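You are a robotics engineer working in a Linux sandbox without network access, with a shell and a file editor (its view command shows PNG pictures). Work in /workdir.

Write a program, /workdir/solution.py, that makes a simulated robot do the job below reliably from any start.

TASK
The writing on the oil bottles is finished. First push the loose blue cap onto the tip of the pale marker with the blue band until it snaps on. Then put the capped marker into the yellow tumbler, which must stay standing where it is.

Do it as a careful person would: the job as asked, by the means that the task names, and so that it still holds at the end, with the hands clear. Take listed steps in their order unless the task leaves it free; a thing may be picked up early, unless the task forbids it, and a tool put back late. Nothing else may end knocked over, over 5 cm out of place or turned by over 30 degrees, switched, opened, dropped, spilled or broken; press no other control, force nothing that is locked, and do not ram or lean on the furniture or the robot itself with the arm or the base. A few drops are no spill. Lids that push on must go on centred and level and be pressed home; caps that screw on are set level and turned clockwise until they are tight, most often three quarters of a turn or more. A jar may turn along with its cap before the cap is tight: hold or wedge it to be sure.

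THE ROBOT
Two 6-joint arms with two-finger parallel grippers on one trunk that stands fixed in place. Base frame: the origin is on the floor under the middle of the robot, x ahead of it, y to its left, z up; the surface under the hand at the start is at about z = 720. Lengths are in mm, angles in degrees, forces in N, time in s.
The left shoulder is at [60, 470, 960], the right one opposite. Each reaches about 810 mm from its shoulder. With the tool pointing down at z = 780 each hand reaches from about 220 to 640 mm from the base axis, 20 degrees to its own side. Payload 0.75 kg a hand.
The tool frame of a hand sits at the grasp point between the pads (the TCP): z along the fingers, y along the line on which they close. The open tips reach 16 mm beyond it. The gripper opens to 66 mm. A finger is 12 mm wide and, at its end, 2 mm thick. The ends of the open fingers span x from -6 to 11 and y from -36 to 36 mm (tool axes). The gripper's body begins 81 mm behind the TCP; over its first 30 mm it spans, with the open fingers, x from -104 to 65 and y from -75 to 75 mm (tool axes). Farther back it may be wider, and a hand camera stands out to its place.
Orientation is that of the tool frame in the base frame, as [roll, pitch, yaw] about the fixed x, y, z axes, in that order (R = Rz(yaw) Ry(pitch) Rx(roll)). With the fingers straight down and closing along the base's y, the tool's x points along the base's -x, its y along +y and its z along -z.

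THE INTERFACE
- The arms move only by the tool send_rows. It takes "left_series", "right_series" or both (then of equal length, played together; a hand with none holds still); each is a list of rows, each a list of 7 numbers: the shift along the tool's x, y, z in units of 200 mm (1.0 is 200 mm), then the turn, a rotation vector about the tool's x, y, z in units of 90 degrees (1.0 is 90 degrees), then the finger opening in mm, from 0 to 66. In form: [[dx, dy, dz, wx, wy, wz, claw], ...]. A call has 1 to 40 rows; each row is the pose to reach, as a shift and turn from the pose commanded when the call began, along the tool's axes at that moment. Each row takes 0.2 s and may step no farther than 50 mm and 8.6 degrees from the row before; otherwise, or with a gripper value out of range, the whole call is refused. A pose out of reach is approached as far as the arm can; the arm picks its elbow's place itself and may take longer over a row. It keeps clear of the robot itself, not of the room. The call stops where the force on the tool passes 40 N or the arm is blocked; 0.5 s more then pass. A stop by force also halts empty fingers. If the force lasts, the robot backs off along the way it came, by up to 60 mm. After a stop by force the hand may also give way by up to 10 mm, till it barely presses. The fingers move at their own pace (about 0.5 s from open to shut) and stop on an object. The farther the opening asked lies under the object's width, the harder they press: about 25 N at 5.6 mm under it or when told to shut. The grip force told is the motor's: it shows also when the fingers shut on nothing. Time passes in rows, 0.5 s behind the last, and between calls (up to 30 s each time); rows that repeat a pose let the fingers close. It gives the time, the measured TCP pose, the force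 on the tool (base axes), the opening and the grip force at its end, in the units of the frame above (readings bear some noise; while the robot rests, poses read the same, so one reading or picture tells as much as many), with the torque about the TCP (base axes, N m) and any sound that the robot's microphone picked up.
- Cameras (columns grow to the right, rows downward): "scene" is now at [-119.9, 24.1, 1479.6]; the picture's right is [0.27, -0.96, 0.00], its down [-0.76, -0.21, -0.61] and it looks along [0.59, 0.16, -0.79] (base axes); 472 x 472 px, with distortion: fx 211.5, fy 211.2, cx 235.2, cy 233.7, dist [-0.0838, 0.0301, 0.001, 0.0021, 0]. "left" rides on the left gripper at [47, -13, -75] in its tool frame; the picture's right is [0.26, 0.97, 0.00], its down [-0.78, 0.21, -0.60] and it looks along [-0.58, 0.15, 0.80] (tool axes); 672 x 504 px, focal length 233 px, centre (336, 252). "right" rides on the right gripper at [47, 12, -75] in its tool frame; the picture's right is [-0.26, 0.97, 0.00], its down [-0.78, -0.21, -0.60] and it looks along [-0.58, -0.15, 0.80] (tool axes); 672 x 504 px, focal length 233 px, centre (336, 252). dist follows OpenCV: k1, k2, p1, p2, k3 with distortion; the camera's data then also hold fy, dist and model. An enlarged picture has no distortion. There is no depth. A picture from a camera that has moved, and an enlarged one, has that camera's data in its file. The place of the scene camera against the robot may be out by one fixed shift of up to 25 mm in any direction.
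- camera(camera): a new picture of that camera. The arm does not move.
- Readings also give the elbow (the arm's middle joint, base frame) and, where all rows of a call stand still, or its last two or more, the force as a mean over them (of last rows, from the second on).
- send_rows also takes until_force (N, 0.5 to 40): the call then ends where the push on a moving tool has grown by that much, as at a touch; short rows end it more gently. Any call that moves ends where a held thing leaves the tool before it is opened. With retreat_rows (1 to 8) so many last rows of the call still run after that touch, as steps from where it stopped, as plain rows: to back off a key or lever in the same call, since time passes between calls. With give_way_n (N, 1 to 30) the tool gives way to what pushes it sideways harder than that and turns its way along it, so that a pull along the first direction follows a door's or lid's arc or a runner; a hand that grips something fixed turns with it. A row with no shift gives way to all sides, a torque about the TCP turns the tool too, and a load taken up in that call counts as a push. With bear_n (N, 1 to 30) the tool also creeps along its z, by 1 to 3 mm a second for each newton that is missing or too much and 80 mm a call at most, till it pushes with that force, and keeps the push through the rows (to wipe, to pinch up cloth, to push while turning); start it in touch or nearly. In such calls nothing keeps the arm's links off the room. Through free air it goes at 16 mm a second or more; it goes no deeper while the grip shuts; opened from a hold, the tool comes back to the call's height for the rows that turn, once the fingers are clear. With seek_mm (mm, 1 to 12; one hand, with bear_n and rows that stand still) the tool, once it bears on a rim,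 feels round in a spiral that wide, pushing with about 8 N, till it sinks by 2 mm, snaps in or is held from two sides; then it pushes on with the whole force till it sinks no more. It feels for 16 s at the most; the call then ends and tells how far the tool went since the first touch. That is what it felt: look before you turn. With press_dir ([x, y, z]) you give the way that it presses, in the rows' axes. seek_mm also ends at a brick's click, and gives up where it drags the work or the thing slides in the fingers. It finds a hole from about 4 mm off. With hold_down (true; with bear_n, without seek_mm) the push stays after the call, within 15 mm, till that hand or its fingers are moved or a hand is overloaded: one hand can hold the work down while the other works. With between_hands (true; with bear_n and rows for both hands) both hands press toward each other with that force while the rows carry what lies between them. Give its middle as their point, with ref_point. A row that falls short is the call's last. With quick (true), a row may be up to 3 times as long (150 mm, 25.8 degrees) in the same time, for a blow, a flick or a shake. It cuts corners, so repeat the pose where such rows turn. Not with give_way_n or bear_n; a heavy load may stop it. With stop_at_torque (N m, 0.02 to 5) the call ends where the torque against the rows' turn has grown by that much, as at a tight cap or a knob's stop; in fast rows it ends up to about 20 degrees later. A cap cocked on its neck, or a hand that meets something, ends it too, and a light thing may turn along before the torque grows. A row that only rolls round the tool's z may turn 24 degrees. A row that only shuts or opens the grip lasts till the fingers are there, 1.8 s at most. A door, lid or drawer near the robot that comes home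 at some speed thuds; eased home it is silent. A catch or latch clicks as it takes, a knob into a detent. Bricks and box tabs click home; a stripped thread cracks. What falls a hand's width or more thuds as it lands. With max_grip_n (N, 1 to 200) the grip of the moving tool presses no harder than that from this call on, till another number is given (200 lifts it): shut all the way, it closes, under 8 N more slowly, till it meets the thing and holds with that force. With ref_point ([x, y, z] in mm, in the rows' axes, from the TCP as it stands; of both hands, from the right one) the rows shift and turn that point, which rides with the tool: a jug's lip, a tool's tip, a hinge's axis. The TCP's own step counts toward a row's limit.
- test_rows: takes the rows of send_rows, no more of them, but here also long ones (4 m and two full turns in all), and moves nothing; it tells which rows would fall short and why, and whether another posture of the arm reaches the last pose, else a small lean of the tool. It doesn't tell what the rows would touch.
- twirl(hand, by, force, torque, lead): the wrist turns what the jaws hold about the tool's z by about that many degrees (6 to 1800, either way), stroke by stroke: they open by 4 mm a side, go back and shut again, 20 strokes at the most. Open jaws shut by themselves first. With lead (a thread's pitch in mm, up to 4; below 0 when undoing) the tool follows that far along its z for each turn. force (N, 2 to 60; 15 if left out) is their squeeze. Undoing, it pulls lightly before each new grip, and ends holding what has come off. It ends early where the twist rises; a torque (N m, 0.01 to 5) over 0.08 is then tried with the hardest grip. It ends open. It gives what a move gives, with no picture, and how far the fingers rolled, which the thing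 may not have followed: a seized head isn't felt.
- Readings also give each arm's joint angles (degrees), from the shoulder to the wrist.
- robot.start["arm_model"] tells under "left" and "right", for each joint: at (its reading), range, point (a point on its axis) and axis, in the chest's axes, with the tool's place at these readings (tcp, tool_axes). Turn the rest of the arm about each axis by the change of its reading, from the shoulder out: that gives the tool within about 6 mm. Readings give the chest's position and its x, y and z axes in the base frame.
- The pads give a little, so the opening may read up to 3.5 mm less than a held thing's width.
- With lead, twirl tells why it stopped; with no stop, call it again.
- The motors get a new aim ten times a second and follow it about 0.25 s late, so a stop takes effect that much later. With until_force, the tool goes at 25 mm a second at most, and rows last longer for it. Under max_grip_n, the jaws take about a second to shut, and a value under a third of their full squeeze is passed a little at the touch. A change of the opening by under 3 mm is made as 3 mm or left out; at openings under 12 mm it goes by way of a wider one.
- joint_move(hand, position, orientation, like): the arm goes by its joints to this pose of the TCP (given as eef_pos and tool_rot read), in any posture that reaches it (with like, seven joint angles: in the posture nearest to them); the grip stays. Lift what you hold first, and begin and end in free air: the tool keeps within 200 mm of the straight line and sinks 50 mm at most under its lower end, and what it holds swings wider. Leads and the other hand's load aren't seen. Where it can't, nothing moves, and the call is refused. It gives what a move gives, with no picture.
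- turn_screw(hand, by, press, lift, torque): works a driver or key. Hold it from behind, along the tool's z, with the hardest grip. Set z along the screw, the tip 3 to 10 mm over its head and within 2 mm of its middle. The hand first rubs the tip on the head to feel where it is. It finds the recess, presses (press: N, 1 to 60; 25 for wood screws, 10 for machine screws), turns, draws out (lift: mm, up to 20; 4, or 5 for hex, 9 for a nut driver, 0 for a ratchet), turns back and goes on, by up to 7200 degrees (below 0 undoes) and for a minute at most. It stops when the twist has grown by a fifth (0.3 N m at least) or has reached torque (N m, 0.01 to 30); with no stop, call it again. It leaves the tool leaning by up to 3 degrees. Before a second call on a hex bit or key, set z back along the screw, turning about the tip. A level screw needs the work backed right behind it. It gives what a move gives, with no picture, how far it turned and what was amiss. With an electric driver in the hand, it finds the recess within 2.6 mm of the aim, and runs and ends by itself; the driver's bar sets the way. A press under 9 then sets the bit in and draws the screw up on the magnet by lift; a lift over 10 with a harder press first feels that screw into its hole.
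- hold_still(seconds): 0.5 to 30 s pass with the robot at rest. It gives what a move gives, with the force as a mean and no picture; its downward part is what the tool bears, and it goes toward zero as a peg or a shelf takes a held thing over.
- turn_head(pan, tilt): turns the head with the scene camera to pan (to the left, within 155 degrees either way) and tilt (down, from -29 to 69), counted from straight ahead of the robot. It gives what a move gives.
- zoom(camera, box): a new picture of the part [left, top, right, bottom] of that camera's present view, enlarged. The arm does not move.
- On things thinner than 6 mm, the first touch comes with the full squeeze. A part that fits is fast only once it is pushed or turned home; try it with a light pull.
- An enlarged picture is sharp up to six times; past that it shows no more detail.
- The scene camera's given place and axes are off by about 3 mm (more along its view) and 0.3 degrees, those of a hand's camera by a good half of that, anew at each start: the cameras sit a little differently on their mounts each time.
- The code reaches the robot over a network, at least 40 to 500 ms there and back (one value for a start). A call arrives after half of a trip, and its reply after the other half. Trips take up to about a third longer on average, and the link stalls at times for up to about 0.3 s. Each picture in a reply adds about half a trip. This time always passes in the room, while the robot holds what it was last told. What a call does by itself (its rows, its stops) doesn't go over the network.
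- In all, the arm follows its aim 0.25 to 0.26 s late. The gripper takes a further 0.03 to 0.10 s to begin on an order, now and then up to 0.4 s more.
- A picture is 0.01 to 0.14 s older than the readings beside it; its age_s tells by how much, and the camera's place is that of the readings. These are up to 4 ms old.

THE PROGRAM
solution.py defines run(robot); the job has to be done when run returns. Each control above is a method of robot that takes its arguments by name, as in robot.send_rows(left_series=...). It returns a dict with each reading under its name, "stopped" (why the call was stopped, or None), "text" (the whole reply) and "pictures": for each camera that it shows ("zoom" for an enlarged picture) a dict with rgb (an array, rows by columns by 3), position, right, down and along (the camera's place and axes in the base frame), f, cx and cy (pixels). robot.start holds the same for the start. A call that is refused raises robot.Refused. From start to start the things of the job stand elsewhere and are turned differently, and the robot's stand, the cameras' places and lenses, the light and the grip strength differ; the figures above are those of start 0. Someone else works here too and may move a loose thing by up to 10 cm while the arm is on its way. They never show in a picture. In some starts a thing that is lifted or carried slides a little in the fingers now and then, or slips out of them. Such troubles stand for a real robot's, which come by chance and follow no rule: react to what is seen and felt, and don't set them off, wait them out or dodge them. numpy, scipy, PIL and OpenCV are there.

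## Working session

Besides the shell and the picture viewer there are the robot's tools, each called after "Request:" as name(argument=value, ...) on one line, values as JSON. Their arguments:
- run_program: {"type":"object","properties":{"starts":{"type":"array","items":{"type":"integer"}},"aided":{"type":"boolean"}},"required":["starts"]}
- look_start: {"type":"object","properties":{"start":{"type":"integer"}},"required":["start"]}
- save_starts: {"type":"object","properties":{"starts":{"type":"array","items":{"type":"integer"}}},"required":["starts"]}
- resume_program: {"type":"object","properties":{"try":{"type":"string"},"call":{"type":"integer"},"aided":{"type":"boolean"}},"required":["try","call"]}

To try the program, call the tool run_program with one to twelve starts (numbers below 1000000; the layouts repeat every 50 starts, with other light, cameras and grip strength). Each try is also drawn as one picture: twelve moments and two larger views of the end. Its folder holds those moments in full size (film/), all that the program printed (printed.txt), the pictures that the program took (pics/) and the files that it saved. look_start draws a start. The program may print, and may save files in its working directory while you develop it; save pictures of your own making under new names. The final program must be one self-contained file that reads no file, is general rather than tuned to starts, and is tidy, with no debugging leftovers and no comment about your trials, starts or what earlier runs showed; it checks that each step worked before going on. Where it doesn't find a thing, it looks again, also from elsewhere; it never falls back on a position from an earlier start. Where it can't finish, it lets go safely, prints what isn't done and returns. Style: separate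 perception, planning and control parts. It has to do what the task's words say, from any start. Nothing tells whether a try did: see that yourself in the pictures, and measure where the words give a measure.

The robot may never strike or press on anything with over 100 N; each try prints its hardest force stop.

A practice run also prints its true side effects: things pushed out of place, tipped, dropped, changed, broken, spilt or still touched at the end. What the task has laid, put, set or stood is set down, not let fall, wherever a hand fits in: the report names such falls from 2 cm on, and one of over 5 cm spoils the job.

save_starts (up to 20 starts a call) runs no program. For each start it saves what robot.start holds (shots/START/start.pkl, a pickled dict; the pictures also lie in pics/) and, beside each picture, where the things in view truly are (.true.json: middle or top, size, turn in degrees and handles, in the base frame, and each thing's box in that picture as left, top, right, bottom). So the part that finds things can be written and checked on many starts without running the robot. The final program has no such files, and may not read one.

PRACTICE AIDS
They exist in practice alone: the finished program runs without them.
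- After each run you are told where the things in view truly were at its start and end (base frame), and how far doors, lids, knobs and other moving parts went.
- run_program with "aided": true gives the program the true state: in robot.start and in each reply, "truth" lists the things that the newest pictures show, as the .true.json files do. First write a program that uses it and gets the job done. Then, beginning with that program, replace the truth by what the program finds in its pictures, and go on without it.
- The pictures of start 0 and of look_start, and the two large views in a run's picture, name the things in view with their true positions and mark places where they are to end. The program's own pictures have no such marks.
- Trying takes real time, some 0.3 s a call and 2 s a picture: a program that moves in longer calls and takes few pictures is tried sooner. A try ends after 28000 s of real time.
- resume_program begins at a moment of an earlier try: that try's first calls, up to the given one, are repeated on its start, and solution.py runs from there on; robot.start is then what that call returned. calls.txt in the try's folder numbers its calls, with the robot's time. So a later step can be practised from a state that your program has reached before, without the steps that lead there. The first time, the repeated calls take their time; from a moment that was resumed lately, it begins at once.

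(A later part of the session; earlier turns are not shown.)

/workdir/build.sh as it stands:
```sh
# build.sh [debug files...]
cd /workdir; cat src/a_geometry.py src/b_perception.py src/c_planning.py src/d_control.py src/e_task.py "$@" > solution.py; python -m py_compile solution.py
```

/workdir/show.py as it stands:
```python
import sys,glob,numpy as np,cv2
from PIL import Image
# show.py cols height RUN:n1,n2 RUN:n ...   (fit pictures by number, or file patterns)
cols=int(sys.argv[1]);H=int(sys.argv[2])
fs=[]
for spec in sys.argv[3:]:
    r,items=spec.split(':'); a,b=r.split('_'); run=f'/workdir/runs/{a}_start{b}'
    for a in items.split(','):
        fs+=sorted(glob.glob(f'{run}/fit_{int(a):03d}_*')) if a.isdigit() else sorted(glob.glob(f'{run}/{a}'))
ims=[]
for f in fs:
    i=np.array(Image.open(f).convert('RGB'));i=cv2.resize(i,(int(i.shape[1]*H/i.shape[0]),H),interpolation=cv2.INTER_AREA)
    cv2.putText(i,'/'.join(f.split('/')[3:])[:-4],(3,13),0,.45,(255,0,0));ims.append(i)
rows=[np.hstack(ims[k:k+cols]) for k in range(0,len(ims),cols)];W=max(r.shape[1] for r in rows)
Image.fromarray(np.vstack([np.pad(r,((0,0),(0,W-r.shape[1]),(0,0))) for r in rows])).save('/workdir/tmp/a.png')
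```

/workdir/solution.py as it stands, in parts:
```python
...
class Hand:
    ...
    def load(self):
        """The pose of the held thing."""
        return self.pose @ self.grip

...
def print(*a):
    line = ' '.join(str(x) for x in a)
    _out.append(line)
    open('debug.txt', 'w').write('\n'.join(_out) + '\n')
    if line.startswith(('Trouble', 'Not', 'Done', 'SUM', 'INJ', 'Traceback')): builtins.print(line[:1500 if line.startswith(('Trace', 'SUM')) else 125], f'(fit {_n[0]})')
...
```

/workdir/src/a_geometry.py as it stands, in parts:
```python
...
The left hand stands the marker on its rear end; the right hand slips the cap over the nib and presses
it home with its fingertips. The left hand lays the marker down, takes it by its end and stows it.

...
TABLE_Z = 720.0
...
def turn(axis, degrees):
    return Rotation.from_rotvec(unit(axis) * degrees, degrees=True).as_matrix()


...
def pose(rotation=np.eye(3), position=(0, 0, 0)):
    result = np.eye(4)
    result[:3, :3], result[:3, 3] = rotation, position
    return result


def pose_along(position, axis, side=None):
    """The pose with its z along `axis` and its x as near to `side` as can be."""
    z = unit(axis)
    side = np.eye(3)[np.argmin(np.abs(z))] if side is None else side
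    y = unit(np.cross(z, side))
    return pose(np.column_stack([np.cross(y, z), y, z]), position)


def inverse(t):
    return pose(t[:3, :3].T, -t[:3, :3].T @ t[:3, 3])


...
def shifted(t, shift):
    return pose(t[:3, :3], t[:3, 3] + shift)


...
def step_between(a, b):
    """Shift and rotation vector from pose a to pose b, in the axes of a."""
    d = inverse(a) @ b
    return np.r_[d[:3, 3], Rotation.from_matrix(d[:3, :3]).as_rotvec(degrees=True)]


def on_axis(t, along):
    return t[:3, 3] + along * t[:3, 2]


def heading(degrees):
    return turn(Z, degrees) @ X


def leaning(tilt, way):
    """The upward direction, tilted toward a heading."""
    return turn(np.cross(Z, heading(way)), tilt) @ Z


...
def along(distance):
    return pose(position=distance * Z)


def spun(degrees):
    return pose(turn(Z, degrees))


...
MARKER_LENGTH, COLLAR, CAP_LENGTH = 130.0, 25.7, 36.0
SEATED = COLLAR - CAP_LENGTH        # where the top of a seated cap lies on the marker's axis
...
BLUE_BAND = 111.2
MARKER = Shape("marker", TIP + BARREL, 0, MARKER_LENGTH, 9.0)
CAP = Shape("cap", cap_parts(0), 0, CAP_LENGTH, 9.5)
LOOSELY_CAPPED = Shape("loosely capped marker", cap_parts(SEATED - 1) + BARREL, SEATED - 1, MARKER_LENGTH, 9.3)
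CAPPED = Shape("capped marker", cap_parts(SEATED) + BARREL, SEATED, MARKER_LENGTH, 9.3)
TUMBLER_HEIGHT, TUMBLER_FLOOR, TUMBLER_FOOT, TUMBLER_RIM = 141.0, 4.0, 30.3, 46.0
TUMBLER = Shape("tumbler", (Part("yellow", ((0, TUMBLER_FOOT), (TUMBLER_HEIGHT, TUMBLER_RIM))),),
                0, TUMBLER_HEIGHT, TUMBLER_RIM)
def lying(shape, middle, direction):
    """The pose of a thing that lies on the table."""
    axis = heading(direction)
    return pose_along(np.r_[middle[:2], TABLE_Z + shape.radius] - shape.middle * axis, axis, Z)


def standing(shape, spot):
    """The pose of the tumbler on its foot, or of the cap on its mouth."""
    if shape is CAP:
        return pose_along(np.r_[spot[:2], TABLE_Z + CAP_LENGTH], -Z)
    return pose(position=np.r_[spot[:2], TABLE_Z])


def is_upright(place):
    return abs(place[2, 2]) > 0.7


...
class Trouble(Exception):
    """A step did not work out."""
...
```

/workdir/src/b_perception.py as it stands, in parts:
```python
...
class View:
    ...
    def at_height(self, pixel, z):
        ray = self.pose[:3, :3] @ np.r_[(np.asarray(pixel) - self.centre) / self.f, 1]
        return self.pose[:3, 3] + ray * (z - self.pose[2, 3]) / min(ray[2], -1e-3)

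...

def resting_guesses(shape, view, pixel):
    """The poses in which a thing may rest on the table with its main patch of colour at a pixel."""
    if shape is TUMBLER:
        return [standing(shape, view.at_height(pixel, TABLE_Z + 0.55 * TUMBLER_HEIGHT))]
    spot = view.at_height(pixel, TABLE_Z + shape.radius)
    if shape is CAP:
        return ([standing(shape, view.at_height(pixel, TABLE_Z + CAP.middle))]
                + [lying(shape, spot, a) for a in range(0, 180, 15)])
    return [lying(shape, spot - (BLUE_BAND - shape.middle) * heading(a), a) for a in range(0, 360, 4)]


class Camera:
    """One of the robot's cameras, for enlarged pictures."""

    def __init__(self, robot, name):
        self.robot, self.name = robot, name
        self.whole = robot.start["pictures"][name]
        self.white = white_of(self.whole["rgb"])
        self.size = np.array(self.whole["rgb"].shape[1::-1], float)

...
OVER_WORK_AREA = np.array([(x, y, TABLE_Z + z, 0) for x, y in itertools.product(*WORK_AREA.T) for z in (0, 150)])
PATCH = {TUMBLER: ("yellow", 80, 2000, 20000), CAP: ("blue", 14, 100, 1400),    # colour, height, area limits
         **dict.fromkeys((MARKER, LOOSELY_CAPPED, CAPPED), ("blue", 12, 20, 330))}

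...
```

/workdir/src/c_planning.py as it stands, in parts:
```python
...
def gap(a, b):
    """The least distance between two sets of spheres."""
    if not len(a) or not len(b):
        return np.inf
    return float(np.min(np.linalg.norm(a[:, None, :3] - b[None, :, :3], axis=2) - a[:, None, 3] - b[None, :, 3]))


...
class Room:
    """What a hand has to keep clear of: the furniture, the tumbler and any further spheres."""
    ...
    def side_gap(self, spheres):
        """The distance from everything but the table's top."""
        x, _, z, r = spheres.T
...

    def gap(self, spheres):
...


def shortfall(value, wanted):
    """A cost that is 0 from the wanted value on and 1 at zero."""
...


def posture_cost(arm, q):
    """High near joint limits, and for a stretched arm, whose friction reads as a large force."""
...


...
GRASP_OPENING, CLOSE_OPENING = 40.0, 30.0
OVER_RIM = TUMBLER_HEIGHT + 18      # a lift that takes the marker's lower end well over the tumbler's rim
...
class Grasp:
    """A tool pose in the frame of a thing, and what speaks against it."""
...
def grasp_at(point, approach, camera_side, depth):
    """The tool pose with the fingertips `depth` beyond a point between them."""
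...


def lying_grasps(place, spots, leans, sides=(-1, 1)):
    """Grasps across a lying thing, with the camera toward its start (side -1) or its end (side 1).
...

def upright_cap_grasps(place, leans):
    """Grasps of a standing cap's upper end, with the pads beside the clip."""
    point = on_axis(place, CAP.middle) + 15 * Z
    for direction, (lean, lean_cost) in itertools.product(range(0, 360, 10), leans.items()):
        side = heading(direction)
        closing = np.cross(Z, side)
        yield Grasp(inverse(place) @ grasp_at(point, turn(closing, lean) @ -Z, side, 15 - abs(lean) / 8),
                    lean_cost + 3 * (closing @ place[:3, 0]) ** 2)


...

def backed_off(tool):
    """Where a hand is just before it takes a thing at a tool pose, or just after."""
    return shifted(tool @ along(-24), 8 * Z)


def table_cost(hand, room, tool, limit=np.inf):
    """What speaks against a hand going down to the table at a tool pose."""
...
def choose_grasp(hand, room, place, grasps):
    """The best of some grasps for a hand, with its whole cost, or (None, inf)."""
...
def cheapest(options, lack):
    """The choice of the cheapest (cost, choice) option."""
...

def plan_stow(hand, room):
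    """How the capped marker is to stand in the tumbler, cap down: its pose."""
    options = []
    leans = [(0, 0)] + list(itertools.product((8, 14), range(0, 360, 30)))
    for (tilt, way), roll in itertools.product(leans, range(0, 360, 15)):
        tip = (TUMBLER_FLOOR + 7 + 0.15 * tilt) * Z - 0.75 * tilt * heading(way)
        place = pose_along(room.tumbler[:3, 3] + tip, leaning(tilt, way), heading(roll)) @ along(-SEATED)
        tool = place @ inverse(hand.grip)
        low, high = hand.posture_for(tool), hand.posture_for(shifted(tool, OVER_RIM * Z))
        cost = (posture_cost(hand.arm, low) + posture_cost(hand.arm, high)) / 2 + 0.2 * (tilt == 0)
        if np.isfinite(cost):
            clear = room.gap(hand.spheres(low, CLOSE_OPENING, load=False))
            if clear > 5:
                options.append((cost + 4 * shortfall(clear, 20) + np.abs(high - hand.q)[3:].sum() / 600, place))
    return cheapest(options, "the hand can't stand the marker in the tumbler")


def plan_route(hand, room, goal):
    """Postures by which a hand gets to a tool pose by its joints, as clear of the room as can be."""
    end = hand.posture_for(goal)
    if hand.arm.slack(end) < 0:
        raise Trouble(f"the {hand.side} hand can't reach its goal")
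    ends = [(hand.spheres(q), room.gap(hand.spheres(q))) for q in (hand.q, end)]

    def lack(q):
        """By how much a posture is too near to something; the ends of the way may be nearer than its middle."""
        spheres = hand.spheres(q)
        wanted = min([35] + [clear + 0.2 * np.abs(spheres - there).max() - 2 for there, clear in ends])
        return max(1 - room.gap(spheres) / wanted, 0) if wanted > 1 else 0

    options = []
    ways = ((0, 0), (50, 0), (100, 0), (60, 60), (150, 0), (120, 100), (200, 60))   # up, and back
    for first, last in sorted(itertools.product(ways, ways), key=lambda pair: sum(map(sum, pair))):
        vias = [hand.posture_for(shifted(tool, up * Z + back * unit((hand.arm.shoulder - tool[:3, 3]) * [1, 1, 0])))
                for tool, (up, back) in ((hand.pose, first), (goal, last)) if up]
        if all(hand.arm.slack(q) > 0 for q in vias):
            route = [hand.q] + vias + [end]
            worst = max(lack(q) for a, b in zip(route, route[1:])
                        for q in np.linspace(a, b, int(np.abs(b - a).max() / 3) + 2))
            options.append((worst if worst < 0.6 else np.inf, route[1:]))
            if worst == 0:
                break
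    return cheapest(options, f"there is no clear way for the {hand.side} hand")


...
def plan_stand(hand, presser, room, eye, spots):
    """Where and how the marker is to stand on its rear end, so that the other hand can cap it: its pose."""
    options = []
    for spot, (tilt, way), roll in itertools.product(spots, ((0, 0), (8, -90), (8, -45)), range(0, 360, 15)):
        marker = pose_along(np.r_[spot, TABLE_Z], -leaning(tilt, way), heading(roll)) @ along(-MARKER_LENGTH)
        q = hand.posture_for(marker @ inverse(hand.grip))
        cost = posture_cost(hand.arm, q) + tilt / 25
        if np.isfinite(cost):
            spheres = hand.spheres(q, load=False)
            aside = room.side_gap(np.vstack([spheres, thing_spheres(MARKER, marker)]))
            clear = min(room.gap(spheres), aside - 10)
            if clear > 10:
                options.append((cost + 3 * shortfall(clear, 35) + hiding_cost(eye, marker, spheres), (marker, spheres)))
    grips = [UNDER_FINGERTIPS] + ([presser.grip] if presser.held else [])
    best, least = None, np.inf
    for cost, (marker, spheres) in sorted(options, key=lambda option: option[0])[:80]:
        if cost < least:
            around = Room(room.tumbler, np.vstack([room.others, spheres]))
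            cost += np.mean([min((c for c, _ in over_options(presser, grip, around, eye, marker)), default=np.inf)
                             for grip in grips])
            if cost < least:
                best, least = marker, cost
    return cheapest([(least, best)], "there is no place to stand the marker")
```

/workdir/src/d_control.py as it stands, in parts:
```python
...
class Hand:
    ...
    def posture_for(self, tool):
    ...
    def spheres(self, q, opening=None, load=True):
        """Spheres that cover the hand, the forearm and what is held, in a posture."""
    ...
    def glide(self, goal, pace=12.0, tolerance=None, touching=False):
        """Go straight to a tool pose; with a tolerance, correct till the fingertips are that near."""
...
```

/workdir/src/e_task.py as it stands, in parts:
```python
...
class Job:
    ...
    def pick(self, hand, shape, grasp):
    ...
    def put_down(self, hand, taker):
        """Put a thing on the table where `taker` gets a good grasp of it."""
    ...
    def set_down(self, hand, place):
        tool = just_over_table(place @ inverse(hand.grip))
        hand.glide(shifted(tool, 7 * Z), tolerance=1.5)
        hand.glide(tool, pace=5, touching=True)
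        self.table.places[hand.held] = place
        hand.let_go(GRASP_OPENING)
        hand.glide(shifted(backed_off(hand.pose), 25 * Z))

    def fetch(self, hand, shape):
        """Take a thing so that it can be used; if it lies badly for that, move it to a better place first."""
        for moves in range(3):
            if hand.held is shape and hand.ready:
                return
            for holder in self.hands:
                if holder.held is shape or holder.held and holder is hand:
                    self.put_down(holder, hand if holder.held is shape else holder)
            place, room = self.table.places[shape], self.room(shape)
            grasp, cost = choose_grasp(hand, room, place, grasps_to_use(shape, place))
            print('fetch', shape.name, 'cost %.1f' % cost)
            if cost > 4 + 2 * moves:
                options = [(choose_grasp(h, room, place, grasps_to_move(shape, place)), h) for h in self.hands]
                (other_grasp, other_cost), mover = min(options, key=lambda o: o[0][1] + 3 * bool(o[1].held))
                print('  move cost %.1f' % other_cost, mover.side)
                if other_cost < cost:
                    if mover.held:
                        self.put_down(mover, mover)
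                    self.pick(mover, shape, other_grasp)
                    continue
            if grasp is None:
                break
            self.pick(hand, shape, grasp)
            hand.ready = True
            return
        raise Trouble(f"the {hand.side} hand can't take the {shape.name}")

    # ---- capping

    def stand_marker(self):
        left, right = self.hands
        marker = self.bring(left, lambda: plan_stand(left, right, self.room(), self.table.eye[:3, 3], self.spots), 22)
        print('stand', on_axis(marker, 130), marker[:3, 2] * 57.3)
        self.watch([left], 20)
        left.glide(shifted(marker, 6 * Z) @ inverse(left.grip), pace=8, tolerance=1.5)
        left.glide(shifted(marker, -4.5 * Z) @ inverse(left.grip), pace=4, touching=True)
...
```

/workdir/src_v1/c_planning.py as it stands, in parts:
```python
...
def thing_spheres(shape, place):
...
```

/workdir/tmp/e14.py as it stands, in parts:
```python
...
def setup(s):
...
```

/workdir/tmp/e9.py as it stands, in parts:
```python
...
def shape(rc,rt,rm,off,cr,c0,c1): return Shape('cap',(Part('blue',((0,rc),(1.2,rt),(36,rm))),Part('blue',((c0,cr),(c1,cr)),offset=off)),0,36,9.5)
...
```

```bash
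cd /workdir; cp -r src src_v2b; cp solution.py tmp/solution_015.py; cat tmp/e15.py; cat dev.py; python - <<'E'
import pickle
s=pickle.load(open('/workdir/runs/015_start0/start.pkl','rb'))
print(s['arm_model']['left']['range'])
E
nproc
```

```text
exec(open('/workdir/tmp/e14.py').read().split("if __name__")[0])
for s in range(20):
    r,eye,T,L,R,room=setup(s);L.width=R.width=18
    mk=lying(MARKER,T['blue marker'],88);cap=pose_along(T['blue marker cap']+[0,0,18],-Z,-Y)
    spots=[p+[x,0] for p in np.linspace(T['blue marker'][:2],T['blue marker cap'][:2],5) for x in (-45,0,45,90,135)]
    t=time.time()
    g2,c2=choose_grasp(R,room,cap,grasps_to_use(CAP,cap));R.q=R.posture_for(backed_off(cap@g2.tool));R.held,R.grip=CAP,inverse(g2.tool)
    g,c=choose_grasp(L,room,mk,grasps_to_use(MARKER,mk))
    print(s,T['yellow tumbler'][:2],'cap %.1f mk %.1f'%(c2,c),end=' ')
    if c>4:
        g,c=choose_grasp(L,room,mk,grasps_to_move(MARKER,mk));L.q=L.posture_for(backed_off(mk@g.tool));L.held,L.grip=MARKER,inverse(g.tool)
        mk=plan_rest(L,L,room,spots);g,c2=choose_grasp(L,room,mk,grasps_to_use(MARKER,mk));print('move %.1f %.1f'%(c,c2),end=' ')
    L.q=L.posture_for(backed_off(mk@g.tool));L.held,L.grip=MARKER,inverse(g.tool)
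    print(L.grip[:3,3].round(),L.grip[:3,2].round(1),end=' ')
    m=plan_stand(L,R,room,eye,spots);n=len(plan_route(L,room,shifted(m,22*Z)@inverse(L.grip)));L.q=L.posture_for(m@inverse(L.grip))
    rm=Room(room.tumbler,L.spheres(L.q,load=False));o=min(over_options(R,R.grip,rm,eye,m),key=lambda o:o[0])
    print('stand',n,on_axis(m,130)[:2].round(),m[:3,2].round(1),L.q.round(),'over %.1f'%o[0],R.posture_for(o[1]).round())
    L.held=CAPPED;L.q=L.posture_for(shifted(L.pose,25*Z));pl=plan_rest(L,L,room,spots);n=len(plan_route(L,room,shifted(pl,30*Z)@inverse(L.grip)))
    g,c=choose_grasp(L,room,pl,grasps_to_use(CAPPED,pl));L.q=L.posture_for(backed_off(pl@g.tool));L.grip=inverse(g.tool)
    print('     rest',n,on_axis(pl,60)[:2].round(),pl[:2,2].round(1),'%.1f'%c,L.grip[:3,2].round(1),L.q.round(),end=' ')
    st=plan_stow(L,room);tl=st@inverse(L.grip)
    rt=plan_route(L,room,shifted(tl,OVER_RIM*Z))
    print('stow',st[:3,2].round(2),tl[:3,2].round(1),rt[-1].round(),len(rt),'gap %.0f'%room.gap(L.spheres(L.posture_for(tl),30,load=False)),'%.1fs'%(time.time()-t))
import pickle,json,glob,sys
from PIL import Image
for f in ['a_geometry','b_perception','c_planning','d_control']: exec(open(f'/workdir/src/{f}.py').read())
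np.set_printoptions(precision=2,suppress=True,linewidth=250)
def loadpic(n):
    p={k:(np.array(v) if isinstance(v,list) else v) for k,v in json.load(open(n+'.json')).items()};p['rgb']=np.array(Image.open(n+'.png').convert('RGB'));return p
def draw(view,things,up=1,reach=1.5):
    im=cv2.resize(view.rgb,None,fx=up,fy=up,interpolation=cv2.INTER_CUBIC)
    for e in outline(view,things):
        match_edge(view,e,reach)
        for p,o,f,h in zip(e.pixels,e.offsets,e.found,e.hidden):
            c=(0,255,0) if f and abs(o)<0.8+0.3*e.scale else (255,160,0) if f else (255,0,255) if h else (255,0,0)
            cv2.circle(im,tuple(np.floor(p*up).astype(int)),1,c,-1)
    return im
def sheet(ims,cols,name='/workdir/tmp/a.png',size=None):
    if size: ims=[cv2.resize(i,(int(i.shape[1]*size/i.shape[0]),size),interpolation=cv2.INTER_AREA) for i in ims]
    H=max(i.shape[0] for i in ims);W=max(i.shape[1] for i in ims)
    out=np.zeros((H*((len(ims)+cols-1)//cols),W*cols,3),np.uint8)
    for k,i in enumerate(ims): out[k//cols*H:k//cols*H+i.shape[0],k%cols*W:k%cols*W+i.shape[1]]=i
    Image.fromarray(out).save(name)
[[-175.0, 175.0], [-104.0, 70.0], [0.0, 0.0], [2.0, 178.0], [-175.0, 175.0], [-105.0, 126.0], [-175.0, 175.0]]
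2
```

```bash
cd /workdir; cat tmp/e14.py; python show.py 2 420 015_4:film/* >/dev/null; ls runs/015_start4/film runs/015_start4 | head -60
```

```text
exec(open('/workdir/dev.py').read())
import time
class Fake:
    def joint_move(s,**k): return s.start
def setup(s):
    r=Fake();r.start=pickle.load(open(f'/workdir/shots/{s}/start.pkl','rb'));eye=r.start['pictures']['scene']['position']
    T={o['name']:np.array(o['centre']) for o in json.load(open(f'/workdir/shots/{s}/pics/000_scene.true.json'))['things']}
    return r,eye,T,Hand(r,'left'),Hand(r,'right'),Room(standing(TUMBLER,T['yellow tumbler']))
if __name__=='__main__':
  for s in (0,8,6,4):
    r,eye,T,L,R,room=setup(s)
    mk=lying(MARKER,T['blue marker'],88)
    print(s,T['yellow tumbler'],T['blue marker'],eye,r.start['left_eef_pos'],r.start['right_eef_pos'])
    for sp,lean,side in itertools.product((46,56,66),(0,-15,-30),(1,-1)):
        g=[g for g in lying_grasps(mk,{sp:0},{lean:0})][(side+1)//2]
        pick=table_cost(L,room,mk@g.tool)
        grip=inverse(g.tool);best=(np.inf,)
        for y,(tilt,way),roll in itertools.product((-120,-60,0),((0,0),(10,-90),(10,-45)),range(0,360,15)):
            up=turn(np.cross(Z,heading(way)),tilt)@Z
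            m=pose_along([T['blue marker'][0]-20,y,720],-up,heading(roll))@along(-130)
            q=L.posture_for(m@g.tool);c=posture_cost(L.arm,q)
            if np.isinf(c): continue
            cl=room.gap(L.spheres(q,18,load=False))
            if cl<10: continue
            c+=3*shortfall(cl,35)+tilt/20
            if c<best[0]: best=(round(c,2),y,tilt,way,q.round(),round(cl),(m@g.tool)[:3,2].round(1))
        print('  ',sp,lean,side,'pick %.1f'%pick,best)
runs/015_start4:
calls.txt
debug.txt
film
film.png
fit_001_gauge.jpg
fit_002_confirm.jpg
fit_003_confirm.jpg
fit_004_sight.jpg
fit_005_sight.jpg
fit_006_find_grip.jpg
fit_007_confirm.jpg
fit_008_confirm.jpg
fit_009_sight.jpg
fit_010_sight.jpg
fit_011_find_grip.jpg
fit_012_find_grip.jpg
fit_013_watch.jpg
fit_014_find_grip.jpg
fit_015_watch.jpg
fit_016_watch.jpg
fit_017_watch.jpg
fit_018_find_grip.jpg
fit_019_watch.jpg
fit_020_confirm.jpg
fit_021_confirm.jpg
fit_022_sight.jpg
fit_023_sight.jpg
fit_024_find_grip.jpg
fit_025_confirm.jpg
fit_026_find_grip.jpg
fit_027_watch.jpg
fit_028_watch.jpg
fit_029_confirm.jpg
log.pkl
pics
printed.txt
solution.py
start.pkl

runs/015_start4/film:
00_0s.png
01_14s.png
02_26s.png
03_44s.png
04_56s.png
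05_68s.png
06_80s.png
07_93s.png
08_107s.png
09_130s.png
10_151s.png
11_159s.png
```

```bash
cd /workdir; python - <<'E'
import re
p='src/a_geometry.py';s=open(p).read()
s=s.replace('''    """The pose of the tumbler on its foot, or of the cap on its mouth."""
    if shape is CAP:
        return pose_along(np.r_[spot[:2], TABLE_Z + CAP_LENGTH], -Z)
    return pose(position=np.r_[spot[:2], TABLE_Z])
''','''    """The pose of the tumbler on its foot, of the cap on its mouth or of the marker on its rear end."""
    if shape is TUMBLER:
        return pose(position=np.r_[spot[:2], TABLE_Z])
    return pose_along(np.r_[spot[:2], TABLE_Z + shape.end], -Z)
''')
s=s.replace('''it home with its fingertips. The left hand lays the marker down, takes it by its end and stows it.''','''it home with its fingertips. The standing marker is then taken from above and lowered into the tumbler.''')
open(p,'w').write(s)

p='src/c_planning.py';s=open(p).read()
a=s.index('def upright_cap_grasps');b=s.index('def backed_off')
s=s[:a]+'''def top_grasps(shape, place, leans):
    """Grasps of a standing thing's upper end, with the pads beside the cap's clip."""
    point = on_axis(place, shape.middle) + ((shape.end - shape.start) / 2 - (3 if shape is CAP else 9)) * Z
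    for direction, (lean, lean_cost) in itertools.product(range(0, 360, 10), leans.items()):
        side = heading(direction)
        closing = np.cross(Z, side)
        yield Grasp(inverse(place) @ grasp_at(point, turn(closing, lean) @ -Z, side, 15 - abs(lean) / 8),
                    lean_cost + 3 * (closing @ place[:3, 0]) ** 2)


def grasps_to_stand(place):
    """Grasps of the marker that leave room for the other hand, and keep this one off the table, once it stands."""
    if is_upright(place):
        return [Grasp(spun(roll) @ grasp.tool, grasp.cost)
                for grasp in grasps_to_stand(lying(MARKER, np.zeros(2), 0)) for roll in range(0, 360, 15)]
    choices = ((64, {-8: 0, -3: 0.5, -14: 0.6}), (54, {-7: 0.2, 0: 0.4, -14: 0.9}), (44, {-2: 0.6}))
    return [grasp for spot, leans in choices for grasp in lying_grasps(place, {spot: 0}, leans, sides=[1])]


def grasps_to_use(shape, place):
    """The grasps with which a thing can play its next part."""
    if shape is CAPPED and is_upright(place):
        return top_grasps(shape, place, STOW_LEANS)
    if shape is not CAP:
        return grasps_to_stand(place)
    if not is_upright(place):
        return lying_grasps(place, {13: 0}, {43: 0, 33: 0.5})
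    if place[2, 2] > 0:
        return []
    return top_grasps(shape, place, {a: (a / 25) ** 2 for a in (0, -15, 15, -30, 30)})


def grasps_to_move(shape, place):
    """The grasps that only serve to take a thing to a better place."""
    if is_upright(place) and shape is not CAP:
        return grasps_to_stand(place)
    if is_upright(place):
        leans = (-45, 45) if place[2, 2] > 0 else (0, -20, 20, -40, 40)
        return top_grasps(shape, place, {a: abs(a) / 45 for a in leans})
    spots = [CAP.middle] if shape is CAP else range(40, 121, 20)
    return lying_grasps(place, {s: abs(s - shape.middle) / 60 for s in spots},
                        {a: abs(a) / 45 for a in (-42, -20, 0, 20, 42)})


STOW_LEANS = {20: 0}


'''+s[b:]
a=s.index('def plan_stow');b=s.index('def plan_route')
s=s[:a]+'''def on_rear_end(point, tilt, way, roll):
    """The pose of the marker with its rear end at a point, tilted from upright toward a heading."""
    return pose_along(point, -leaning(tilt, way), heading(roll)) @ along(-MARKER_LENGTH)


def plan_stow(hand, room):
    """How the capped marker is to stand in the tumbler, cap up: its pose."""
    options = []
    leans = [(0, 0)] + list(itertools.product((8, 14), range(0, 360, 30)))
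    for (tilt, way), roll in itertools.product(leans, range(0, 360, 15)):
        rear = (TUMBLER_FLOOR + 6 + 0.15 * tilt) * Z - 0.75 * tilt * heading(way)
        place = on_rear_end(room.tumbler[:3, 3] + rear, tilt, way, roll)
        tool = place @ inverse(hand.grip)
        low, high = hand.posture_for(tool), hand.posture_for(shifted(tool, OVER_RIM * Z))
        cost = (posture_cost(hand.arm, low) + posture_cost(hand.arm, high)) / 2 + 0.2 * (tilt == 0)
        if np.isfinite(cost):
            clear = room.gap(hand.spheres(low, CLOSE_OPENING, load=False))
            if clear > 5:
                options.append((cost + 4 * shortfall(clear, 20) + np.abs(high - hand.q)[3:].sum() / 600, place))
    global LAST; LAST = min([o[0] for o in options] + [99])
    return cheapest(options, "the hand can't stand the marker in the tumbler")


'''+s[b:]
s=s.replace('''        marker = pose_along(np.r_[spot, TABLE_Z], -leaning(tilt, way), heading(roll)) @ along(-MARKER_LENGTH)
''','''        marker = on_rear_end(np.r_[spot, TABLE_Z], tilt, way, roll)
''')
open(p,'w').write(s)
E
cat > tmp/e20.py <<'E'
exec(open('/workdir/tmp/e14.py').read().split("if __name__")[0])
r,eye,T,L,R,room=setup(0);L.width=18
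for lean in (-30,-15,0,15,30):
    st=standing(CAPPED,np.array([350,-60]))
    g=next(top_grasps(CAPPED,st,{lean:0}));L.held,L.grip=CAPPED,inverse(g.tool)
    print('lean',lean,'marker dir in tool',L.grip[:3,2].round(2))
    for y in (310,230,150,70,-10):
        row=[]
        for x in (230,300,380,450,530,600):
            try: plan_stow(L,Room(standing(TUMBLER,np.array([x,y]))));row.append('%4.1f'%LAST)
            except NoWay: row.append('  - ')
        print('  y',y,*row)
    print('  pick')
    for y in (60,0,-60,-120,-180):
        print('  y',y,*['%4.1f'%min(table_cost(L,room,standing(CAPPED,np.array([x,y]))@g.tool) for g in top_grasps(CAPPED,st,{lean:0})) for x in (260,320,380,440,500)])
E
python tmp/e20.py
```

```text
lean -30 marker dir in tool [-0.5   0.    0.87]
  y 310  0.1  0.1  0.1  0.2  0.2  0.5
  y 230  0.1  0.1  0.1  0.2  0.3  0.5
  y 150  0.2  0.1  0.2  0.3  0.5  1.3
  y 70  0.2  0.2  0.3  0.5  1.0  2.8
  y -10  0.3  0.3  0.5  1.2  2.2   - 
  pick
  y 60  0.0  0.0  0.0  0.0  0.0
  y 0  0.0  0.0  0.0  0.0  0.0
  y -60  0.0  0.0  0.0  0.2  3.4
  y -120  0.1  0.0  1.2  7.7  inf
  y -180  2.2  6.8  inf  inf  inf
lean -15 marker dir in tool [-0.26  0.    0.97]
  y 310  0.2  0.2  0.2  0.2  0.4  0.8
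  y 230  0.2  0.2  0.2  0.2  0.4  1.1
  y 150  0.2  0.2  0.2  0.4  0.7  2.8
  y 70  0.2  0.2  0.4  0.7  1.8  7.3
  y -10  0.4  0.5  0.8  2.1  7.3   - 
  pick
  y 60  0.0  0.0  0.0  0.0  0.3
  y 0  0.0  0.0  0.0  0.4  5.8
  y -60  0.0  0.1  1.2  inf  inf
  y -120  1.7  6.2  inf  inf  inf
  y -180  inf  inf  inf  inf  inf
lean 0 marker dir in tool [0. 0. 1.]
  y 310  0.2  0.3  0.2  0.2  0.4  1.6
  y 230  0.2  0.2  0.2  0.2  0.5  2.6
  y 150  0.3  0.2  0.2  0.4  1.9   - 
  y 70  0.2  0.2  0.4  1.3  7.1   - 
  y -10  0.4  0.6  2.0   -    -    - 
  pick
  y 60  0.0  0.0  0.0  0.7  inf
  y 0  0.0  0.0  1.5  inf  inf
  y -60  1.3  6.8  inf  inf  inf
  y -120  inf  inf  inf  inf  inf
  y -180  inf  inf  inf  inf  inf
lean 15 marker dir in tool [0.26 0.   0.97]
  y 310  0.2  0.2  0.2  0.2  0.2  0.7
  y 230  0.2  0.2  0.2  0.2  0.3  0.8
  y 150  0.2  0.2  0.2  0.3  0.7  2.4
  y 70  0.2  0.2  0.3  0.7  1.7  7.2
  y -10  0.3  0.3  0.7  1.8   -    - 
  pick
  y 60  0.0  0.0  0.0  0.0  0.2
  y 0  0.0  0.0  0.0  0.3  6.3
  y -60  0.0  0.0  1.2  inf  inf
  y -120  1.7  6.9  inf  inf  inf
  y -180  inf  inf  inf  inf  inf
lean 30 marker dir in tool [0.5  0.   0.87]
  y 310  0.2  0.2  0.1  0.2  0.2  0.3
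  y 230  0.2  0.2  0.2  0.1  0.1  0.4
  y 150  0.1  0.2  0.2  0.1  0.4  1.1
  y 70  0.1  0.1  0.1  0.3  0.8  2.1
  y -10  0.1  0.1  0.4  0.8  2.4   - 
  pick
  y 60  0.0  0.0  0.0  0.0  0.0
  y 0  0.0  0.0  0.0  0.0  0.0
  y -60  0.0  0.0  0.0  0.1  3.2
  y -120  0.1  0.0  0.9  inf  inf
  y -180  2.2  7.3  inf  inf  inf
```

```bash
cd /workdir; python - <<'E'
p='src/c_planning.py';s=open(p).read()
s=s.replace("top_grasps(shape, place, STOW_LEANS)","top_grasps(shape, place, {20: 0, 30: 0.3, 10: 0.2, -25: 1})").replace("STOW_LEANS = {20: 0}\n\n\n","")
s=s.replace("    global LAST; LAST = min([o[0] for o in options] + [99])\n","")
s=s.replace('''    if is_upright(place) and shape is not CAP:
        return grasps_to_stand(place)
''','''    if is_upright(place) and shape in (MARKER, LOOSELY_CAPPED):
        return grasps_to_stand(place)
''')
s=s.replace('''    if shape is CAP:
        places += [standing(shape, spot) @ spun(a) for spot in spots for a in range(0, 360, 45)]
    for place in places:
        tool = place @ inverse(hand.grip)
        clear = room.side_gap(thing_spheres(shape, place))
        cost = table_cost(hand, room, tool) + 3 * shortfall(clear, 60) if clear > 20 else np.inf
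        if np.isfinite(cost):
            way = step_between(hand.pose, tool)
            yield cost + np.linalg.norm(way[:3]) / 400 + np.linalg.norm(way[3:]) / 200, place
''','''    if shape in (CAP, CAPPED):
        places += [standing(shape, spot) @ spun(a) for spot in spots for a in range(0, 360, 20)]
    for place in places:
        tool = place @ inverse(hand.grip)
        clear = room.side_gap(thing_spheres(shape, place))
        cost = table_cost(hand, room, tool) + 3 * shortfall(clear, 60) if clear > 20 else np.inf
        if np.isfinite(cost):
            way = step_between(hand.pose, tool)
            cost += 10 * (shape is CAPPED and not is_upright(place))
            yield cost + np.linalg.norm(way[:3]) / 400 + np.linalg.norm(way[3:]) / 200, place
''')
open(p,'w').write(s)

p='src/b_perception.py';s=open(p).read()
a=s.index('def resting_guesses');b=s.index('class Camera')
s=s[:a]+'''def resting_guesses(shape, view, pixel):
    """The poses in which a thing may rest on the table with one of its patches of colour at a pixel."""
    if shape is TUMBLER:
        return [standing(shape, view.at_height(pixel, TABLE_Z + 0.55 * TUMBLER_HEIGHT))]
    patches = {CAP: [CAP.middle], MARKER: [BLUE_BAND]}.get(shape, [BLUE_BAND, SEATED + CAP.middle])
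    spot = view.at_height(pixel, TABLE_Z + shape.radius)
    return ([standing(shape, view.at_height(pixel, TABLE_Z + shape.end - s)) for s in patches]
            + [lying(shape, spot - (s - shape.middle) * heading(a), a)
               for s in patches for a in range(0, 360, 15 if shape is CAP else 4)])


'''+s[b:]
s=s.replace('''PATCH = {TUMBLER: ("yellow", 80, 2000, 20000), CAP: ("blue", 14, 100, 1400),    # colour, height, area limits
         **dict.fromkeys((MARKER, LOOSELY_CAPPED, CAPPED), ("blue", 12, 20, 330))}''','''PATCH = {TUMBLER: ("yellow", 80, 2000, 20000),      # colour, height, least and greatest area
         CAP: ("blue", 14, 100, 1400), MARKER: ("blue", 12, 20, 330),
         LOOSELY_CAPPED: ("blue", 12, 20, 1600), CAPPED: ("blue", 12, 20, 1600)}''')
open(p,'w').write(s)

p='src/e_task.py';s=open(p).read()
s=s.replace('''        hand.glide(shifted(backed_off(hand.pose), 25 * Z))
''','''        hand.glide(shifted(hand.pose @ along(-40), 25 * Z))
''')
a=s.index('    def fetch');b=s.index('    # ---- capping')
s=s[:a]+'''    def fetch(self, hand, shape):
        """Take a thing so that it can be used; if it lies badly for that, move it to a better place first."""
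        for moves in itertools.count():
            if hand.held is shape and hand.ready:
                return
            for holder in self.hands:
                if holder.held is shape or holder.held and holder is hand:
                    self.put_down(holder, hand if holder.held is shape else holder)
            place, room = self.table.places[shape], self.room(shape)
            grasp, cost = choose_grasp(hand, room, place, grasps_to_use(shape, place))
            print('fetch', shape.name, 'cost %.1f' % cost)
            options = [(cost, grasp, hand, shape is not CAPPED or is_upright(place))]
            if cost > 4 + 2 * moves:
                for mover in self.hands:
                    grasp, cost = choose_grasp(mover, room, place, grasps_to_move(shape, place))
                    options.append((cost + 3 * bool(mover.held), grasp, mover, False))
                    print('  move cost %.1f' % cost, mover.side)
            cost, grasp, taker, ready = min(options, key=lambda option: option[0])
            if grasp is None or moves > 3:
                raise Trouble(f"the {hand.side} hand can't take the {shape.name}")
            if taker.held:
                self.put_down(taker, taker)
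            self.pick(taker, shape, grasp)
            taker.ready = ready

'''+s[b:]
open(p,'w').write(s)
E
sed -i 's/^    L.held=CAPPED;L.q=L.posture_for(shifted(L.pose,25\*Z));pl=plan_rest(L,L,room,spots)/&/' tmp/e15.py; sed -i "s/on_axis(pl,60)\[:2\].round(),pl\[:2,2\].round(1)/on_axis(pl,60)[:2].round(),pl[:3,2].round(1)/" tmp/e15.py; time python tmp/e15.py
```

```text
0 [386. 231.] cap 0.0 mk 0.0 [-62.   0.  -0.] [1.  0.  0.1] stand 3 [298. -76.] [-0.1  0.1 -1. ] [ -55.   53.   96. -133.   53.  151.] over 1.4 [53. 27. 92.  9. 60. 79.]
     rest 2 [ 295. -121.] [ 0.  0. -1.] 0.4 [0.5 0.  0.9] [-64.  42.  64. -17.  47.  35.] stow [-0.07  0.12 -0.99] [ 0.1 -0.3 -0.9] [-31.  -1. 100. -14.  63.  39.] 2 gap 16 2.2s
1 [451. 284.] cap 0.0 mk 0.0 [-62.   0.  -0.] [1.  0.  0.1] stand 3 [390. -71.] [-0.1  0.1 -1. ] [ -51.   55.   89. -143.   44.  155.] over 1.0 [45. 39. 71.  9. 70. 57.]
     rest 2 [393. -26.] [ 0.  0. -1.] 0.0 [0.3 0.  0.9] [-53.  40.  65. -11.  57.  32.] stow [-0.07  0.12 -0.99] [ 0.1 -0.2 -1. ] [-23.  10.  85.  -7.  76.  38.] 2 gap 17 2.0s
2 [322. 296.] cap 0.0 mk 0.0 [-62.   0.  -0.] [1.  0.  0.1] stand 3 [385. -71.] [-0.1  0.1 -1. ] [ -51.   55.   90. -144.   44.  156.] over 1.0 [45. 38. 72.  9. 70. 58.]
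     rest 2 [295. -71.] [ 0.  0. -1.] 0.0 [ 0.3 -0.   0.9] [-62.  40.  65. -14.  60.  44.] stow [-0.07  0.12 -0.99] [ 0.1 -0.2 -1. ] [-31. -13. 111.  -6.  71.  30.] 2 gap 17 2.2s
3 [362. 287.] cap 0.0 mk 0.0 [-62.   0.  -0.] [1.  0.  0.1] stand 3 [298. -26.] [-0.1  0.1 -1. ] [ -50.   50.  106. -132.   59.  156.] over 1.4 [56. 34. 79.  9. 65. 63.]
     rest 2 [295. -71.] [ 0.  0. -1.] 0.0 [ 0.3 -0.   0.9] [-62.  40.  65. -14.  60.  44.] stow [-0.07  0.12 -0.99] [ 0.1 -0.2 -1. ] [-29.  -5. 104.  -7.  71.  33.] 2 gap 17 2.0s
4 [519. 144.] cap 0.0 mk 0.5 [-53.  -0.   8.] [1. 0. 0.] stand 3 [351. -31.] [-0.   0.1 -1. ] [ -46.   54.   97. -129.   62.  158.] over 1.7 [ 53.  33.  81.   6.  59. 101.]
     rest 1 [351. -31.] [ 0.  0. -1.] 0.0 [ 0.3 -0.   0.9] [-54.  39.  67. -16.  61.  52.] stow [ 0.  0. -1.] [ 0.2 -0.2 -0.9] [-34.  29.  58.  -4.  74.  11.] 3 gap 18 1.6s
5 [389. 240.] cap 0.0 mk 0.0 [-62.   0.  -0.] [1.  0.  0.1] stand 3 [388. -76.] [-0.1  0.1 -1. ] [ -51.   55.   88. -144.   43.  155.] over 1.1 [45. 38. 73.  9. 70. 57.]
     rest 2 [343. -76.] [ 0.  0. -1.] 0.2 [0.3 0.  0.9] [-60.  43.  59.  -8.  59.  23.] stow [-0.07  0.12 -0.99] [ 0.1 -0.2 -1. ] [-33.   4.  93.  -6.  72.  28.] 2 gap 17 1.7s
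6 [499.  30.] cap 0.0 mk inf move 1.1 1.3 [-62.  -0.   2.] [1.  0.  0.1] stand 3 [351. -31.] [-0.1  0.1 -1. ] [ -48.   51.  101. -136.   54.  156.] over 1.1 [51. 40. 70.  8. 70. 59.]
     rest 1 [351. -31.] [ 0.  0. -1.] 0.0 [ 0.3 -0.   0.9] [-54.  39.  67. -16.  61.  52.] stow [ 0.07 -0.12 -0.99] [ 0.2 -0.4 -0.9] [-42.  35.  49.  -9.  69.  19.] 3 gap 11 1.6s
7 [458. 191.] cap 0.0 mk 0.5 [-53.  -0.   8.] [1. 0. 0.] stand 3 [393. -76.] [-0.1  0.1 -1. ] [ -51.   58.   87. -148.   52.  158.] over 1.0 [44. 38. 72.  9. 70. 57.]
     rest 1 [393. -76.] [ 0.  0. -1.] 0.4 [ 0.5 -0.   0.9] [-54.  43.  63. -17.  48.  34.] stow [-0.07  0.12 -0.99] [ 0.2 -0.3 -0.9] [-31.  14.  81. -11.  66.  31.] 2 gap 17 1.4s
8 [389. 177.] cap 1.0 mk 1.0 [-52.  -0.   2.] [1.  0.  0.1] stand 3 [335. -71.] [-0.1  0.1 -1. ] [ -56.   51.   99. -154.   48.  162.] over 0.9 [44. 37. 77. 22. 76. 52.]
     rest 1 [335. -71.] [ 0.  0. -1.] 0.0 [0.3 0.  0.9] [-61.  41.  62.  -8.  57.  22.] stow [-0.07  0.12 -0.99] [ 0.1 -0.2 -1. ] [-40.  11.  84.  -4.  74.  20.] 2 gap 17 1.9s
9 [286. 202.] cap 0.0 mk 0.0 [-62.   0.  -0.] [1.  0.  0.1] stand 3 [391. -31.] [-0.   0.1 -1. ] [-40.  60.  76. -96.  62. 132.] over 1.5 [50. 38. 72.  6. 64. 92.]
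     rest 2 [394.  14.] [ 0.  0. -1.] 0.0 [ 0.3 -0.   0.9] [-48.  37.  70. -18.  61.  59.] stow [ 0.    0.14 -0.99] [-0.  -0.2 -1. ] [-47.  -5. 104.  -9.  73.  45.] 2 gap 17 2.0s
10 [432. 225.] cap 0.0 mk 0.5 [-53.  -0.   8.] [1. 0. 0.] stand 3 [348. -76.] [-0.   0.1 -1. ] [ -51.   57.   88. -131.   57.  155.] over 1.5 [50. 27. 92.  6. 55. 97.]
     rest 1 [348. -76.] [ 0.  0. -1.] 0.3 [0.3 0.  0.9] [-60.  44.  58.  -8.  60.  23.] stow [-0.07  0.12 -0.99] [ 0.1 -0.2 -1. ] [-32.  12.  82.  -6.  75.  29.] 2 gap 17 1.4s
11 [487.  42.] cap 0.0 mk inf move 1.4 1.9 [-62.  -0.   2.] [1.  0.  0.1] stand 3 [ 345. -121.] [-0.1  0.1 -1. ] [ -56.   58.   82. -138.   42.  149.] over 1.2 [45. 27. 93.  9. 61. 70.]
     rest 3 [354.  14.] [ 0.  0. -1.] 0.0 [ 0.3 -0.   0.9] [-51.  32.  79. -18.  57.  57.] stow [ 0.07 -0.12 -0.99] [ 0.2 -0.4 -0.9] [-42.  30.  57.  -9.  66.  20.] 3 gap 11 1.8s
12 [366. 201.] cap 0.0 mk 0.0 [-62.   0.  -0.] [1.  0.  0.1] stand 3 [ 340. -121.] [-0.1  0.1 -1. ] [ -59.   56.   86. -154.   39.  160.] over 1.1 [45. 26. 94.  9. 61. 56.]
     rest 3 [484.  14.] [ 0.  0. -1.] 0.3 [ 0.5 -0.   0.9] [-53.  40.  68.  21.  48. -44.] stow [-0.14  0.   -0.99] [ 0.4 -0.  -0.9] [-48.   1.  98.  18.  67. -53.] 2 gap 17 2.4s
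13 [457. 116.] cap 0.0 mk 1.5 [-52.  -0.   4.] [ 1.  -0.   0.1] stand 3 [343. -76.] [-0.1  0.1 -1. ] [ -53.   53.   94. -139.   49.  153.] over 1.2 [49. 32. 84.  9. 64. 75.]
     rest 2 [298. -76.] [ 0.  0. -1.] 0.0 [ 0.3 -0.   0.9] [-62.  41.  63. -14.  61.  43.] stow [ 0.  0. -1.] [ 0.1 -0.3 -0.9] [-37.  24.  66. -13.  75.  39.] 2 gap 18 1.5s
14 [473. 236.] cap 0.0 mk 0.0 [-62.   0.  -0.] [1.  0.  0.1] stand 3 [388. -76.] [-0.1  0.1 -1. ] [ -51.   55.   89. -144.   43.  155.] over 1.0 [45. 38. 73.  9. 70. 57.]
     rest 2 [301. -31.] [ 0.  0. -1.] 0.0 [ 0.3 -0.   0.9] [-59.  33.  77. -16.  55.  48.] stow [-0.07  0.12 -0.99] [ 0.1 -0.2 -1. ] [-28.  18.  73.  -7.  79.  33.] 2 gap 17 2.3s
15 [365. 243.] cap 0.0 mk 0.0 [-62.   0.  -0.] [1.  0.  0.1] stand 3 [298. -76.] [-0.1  0.1 -1. ] [ -55.   53.   96. -133.   53.  151.] over 1.5 [53. 27. 92.  9. 60. 99.]
     rest 2 [ 295. -121.] [ 0.  0. -1.] 0.4 [0.5 0.  0.9] [-64.  42.  64. -17.  47.  35.] stow [-0.07  0.12 -0.99] [ 0.1 -0.3 -0.9] [-31.  -5. 105. -14.  62.  39.] 2 gap 16 2.2s
16 [489.  99.] cap 0.0 mk 6.1 move 4.4 1.0 [-52.   0.   2.] [1.  0.  0.1] stand 3 [348. -76.] [-0.1  0.1 -1. ] [ -52.   53.   92. -138.   49.  152.] over 1.3 [48. 32. 82.  9. 65. 75.]
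     rest 1 [348. -76.] [ 0.  0. -1.] 0.3 [0.5 0.  0.9] [-55.  42.  64. -26.  54.  57.] stow [ 0.  0. -1.] [ 0.1 -0.5 -0.9] [-34.  26.  64. -21.  67.  45.] 2 gap 17 1.5s
17 [306. 307.] cap 1.0 mk 0.2 [-62.   0.  -0.] [1.  0.  0.1] stand 3 [335. -71.] [-0.   0.1 -1. ] [ -52.   53.   92. -128.   49.  153.] over 0.9 [45. 29. 91. 23. 61. 63.]
     rest 2 [290. -71.] [ 0.  0. -1.] 0.0 [ 0.3 -0.   0.9] [-62.  39.  66. -14.  59.  43.] stow [-0.07  0.12 -0.99] [ 0.1 -0.2 -1. ] [-31. -16. 115.  -6.  71.  31.] 2 gap 17 2.9s
18 [502. 200.] cap 0.0 mk 0.0 [-62.   0.  -0.] [1.  0.  0.1] stand 3 [348. -26.] [-0.1  0.1 -1. ] [ -45.   52.   98. -123.   57.  149.] over 1.2 [52. 40. 69.  8. 70. 59.]
     rest 2 [351.  19.] [ 0.  0. -1.] 0.0 [ 0.3 -0.   0.9] [-51.  31.  81. -18.  56.  58.] stow [ 0.  0. -1.] [ 0.1 -0.3 -0.9] [-26.  23.  68. -15.  77.  51.] 2 gap 18 1.7s
19 [451. 202.] cap 0.0 mk 2.8 [-53.   0.  10.] [ 1.  0. -0.] stand 3 [354. -36.] [-0.1  0.1 -1. ] [ -48.   54.   99. -141.   62.  159.] over 1.1 [51. 39. 70.  8. 70. 58.]
     rest 2 [351. -81.] [ 0.  0. -1.] 0.4 [0.5 0.  0.9] [-55.  43.  62. -26.  55.  56.] stow [ 0.    0.14 -0.99] [-0.  -0.4 -0.9] [-28.  16.  77. -20.  76.  65.] 2 gap 17 1.3s
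real	0m40.747s
user	0m40.188s
sys	0m0.239s
```

```bash
cd /workdir; bash build.sh src/debug.py
```

```text
(no output)
```

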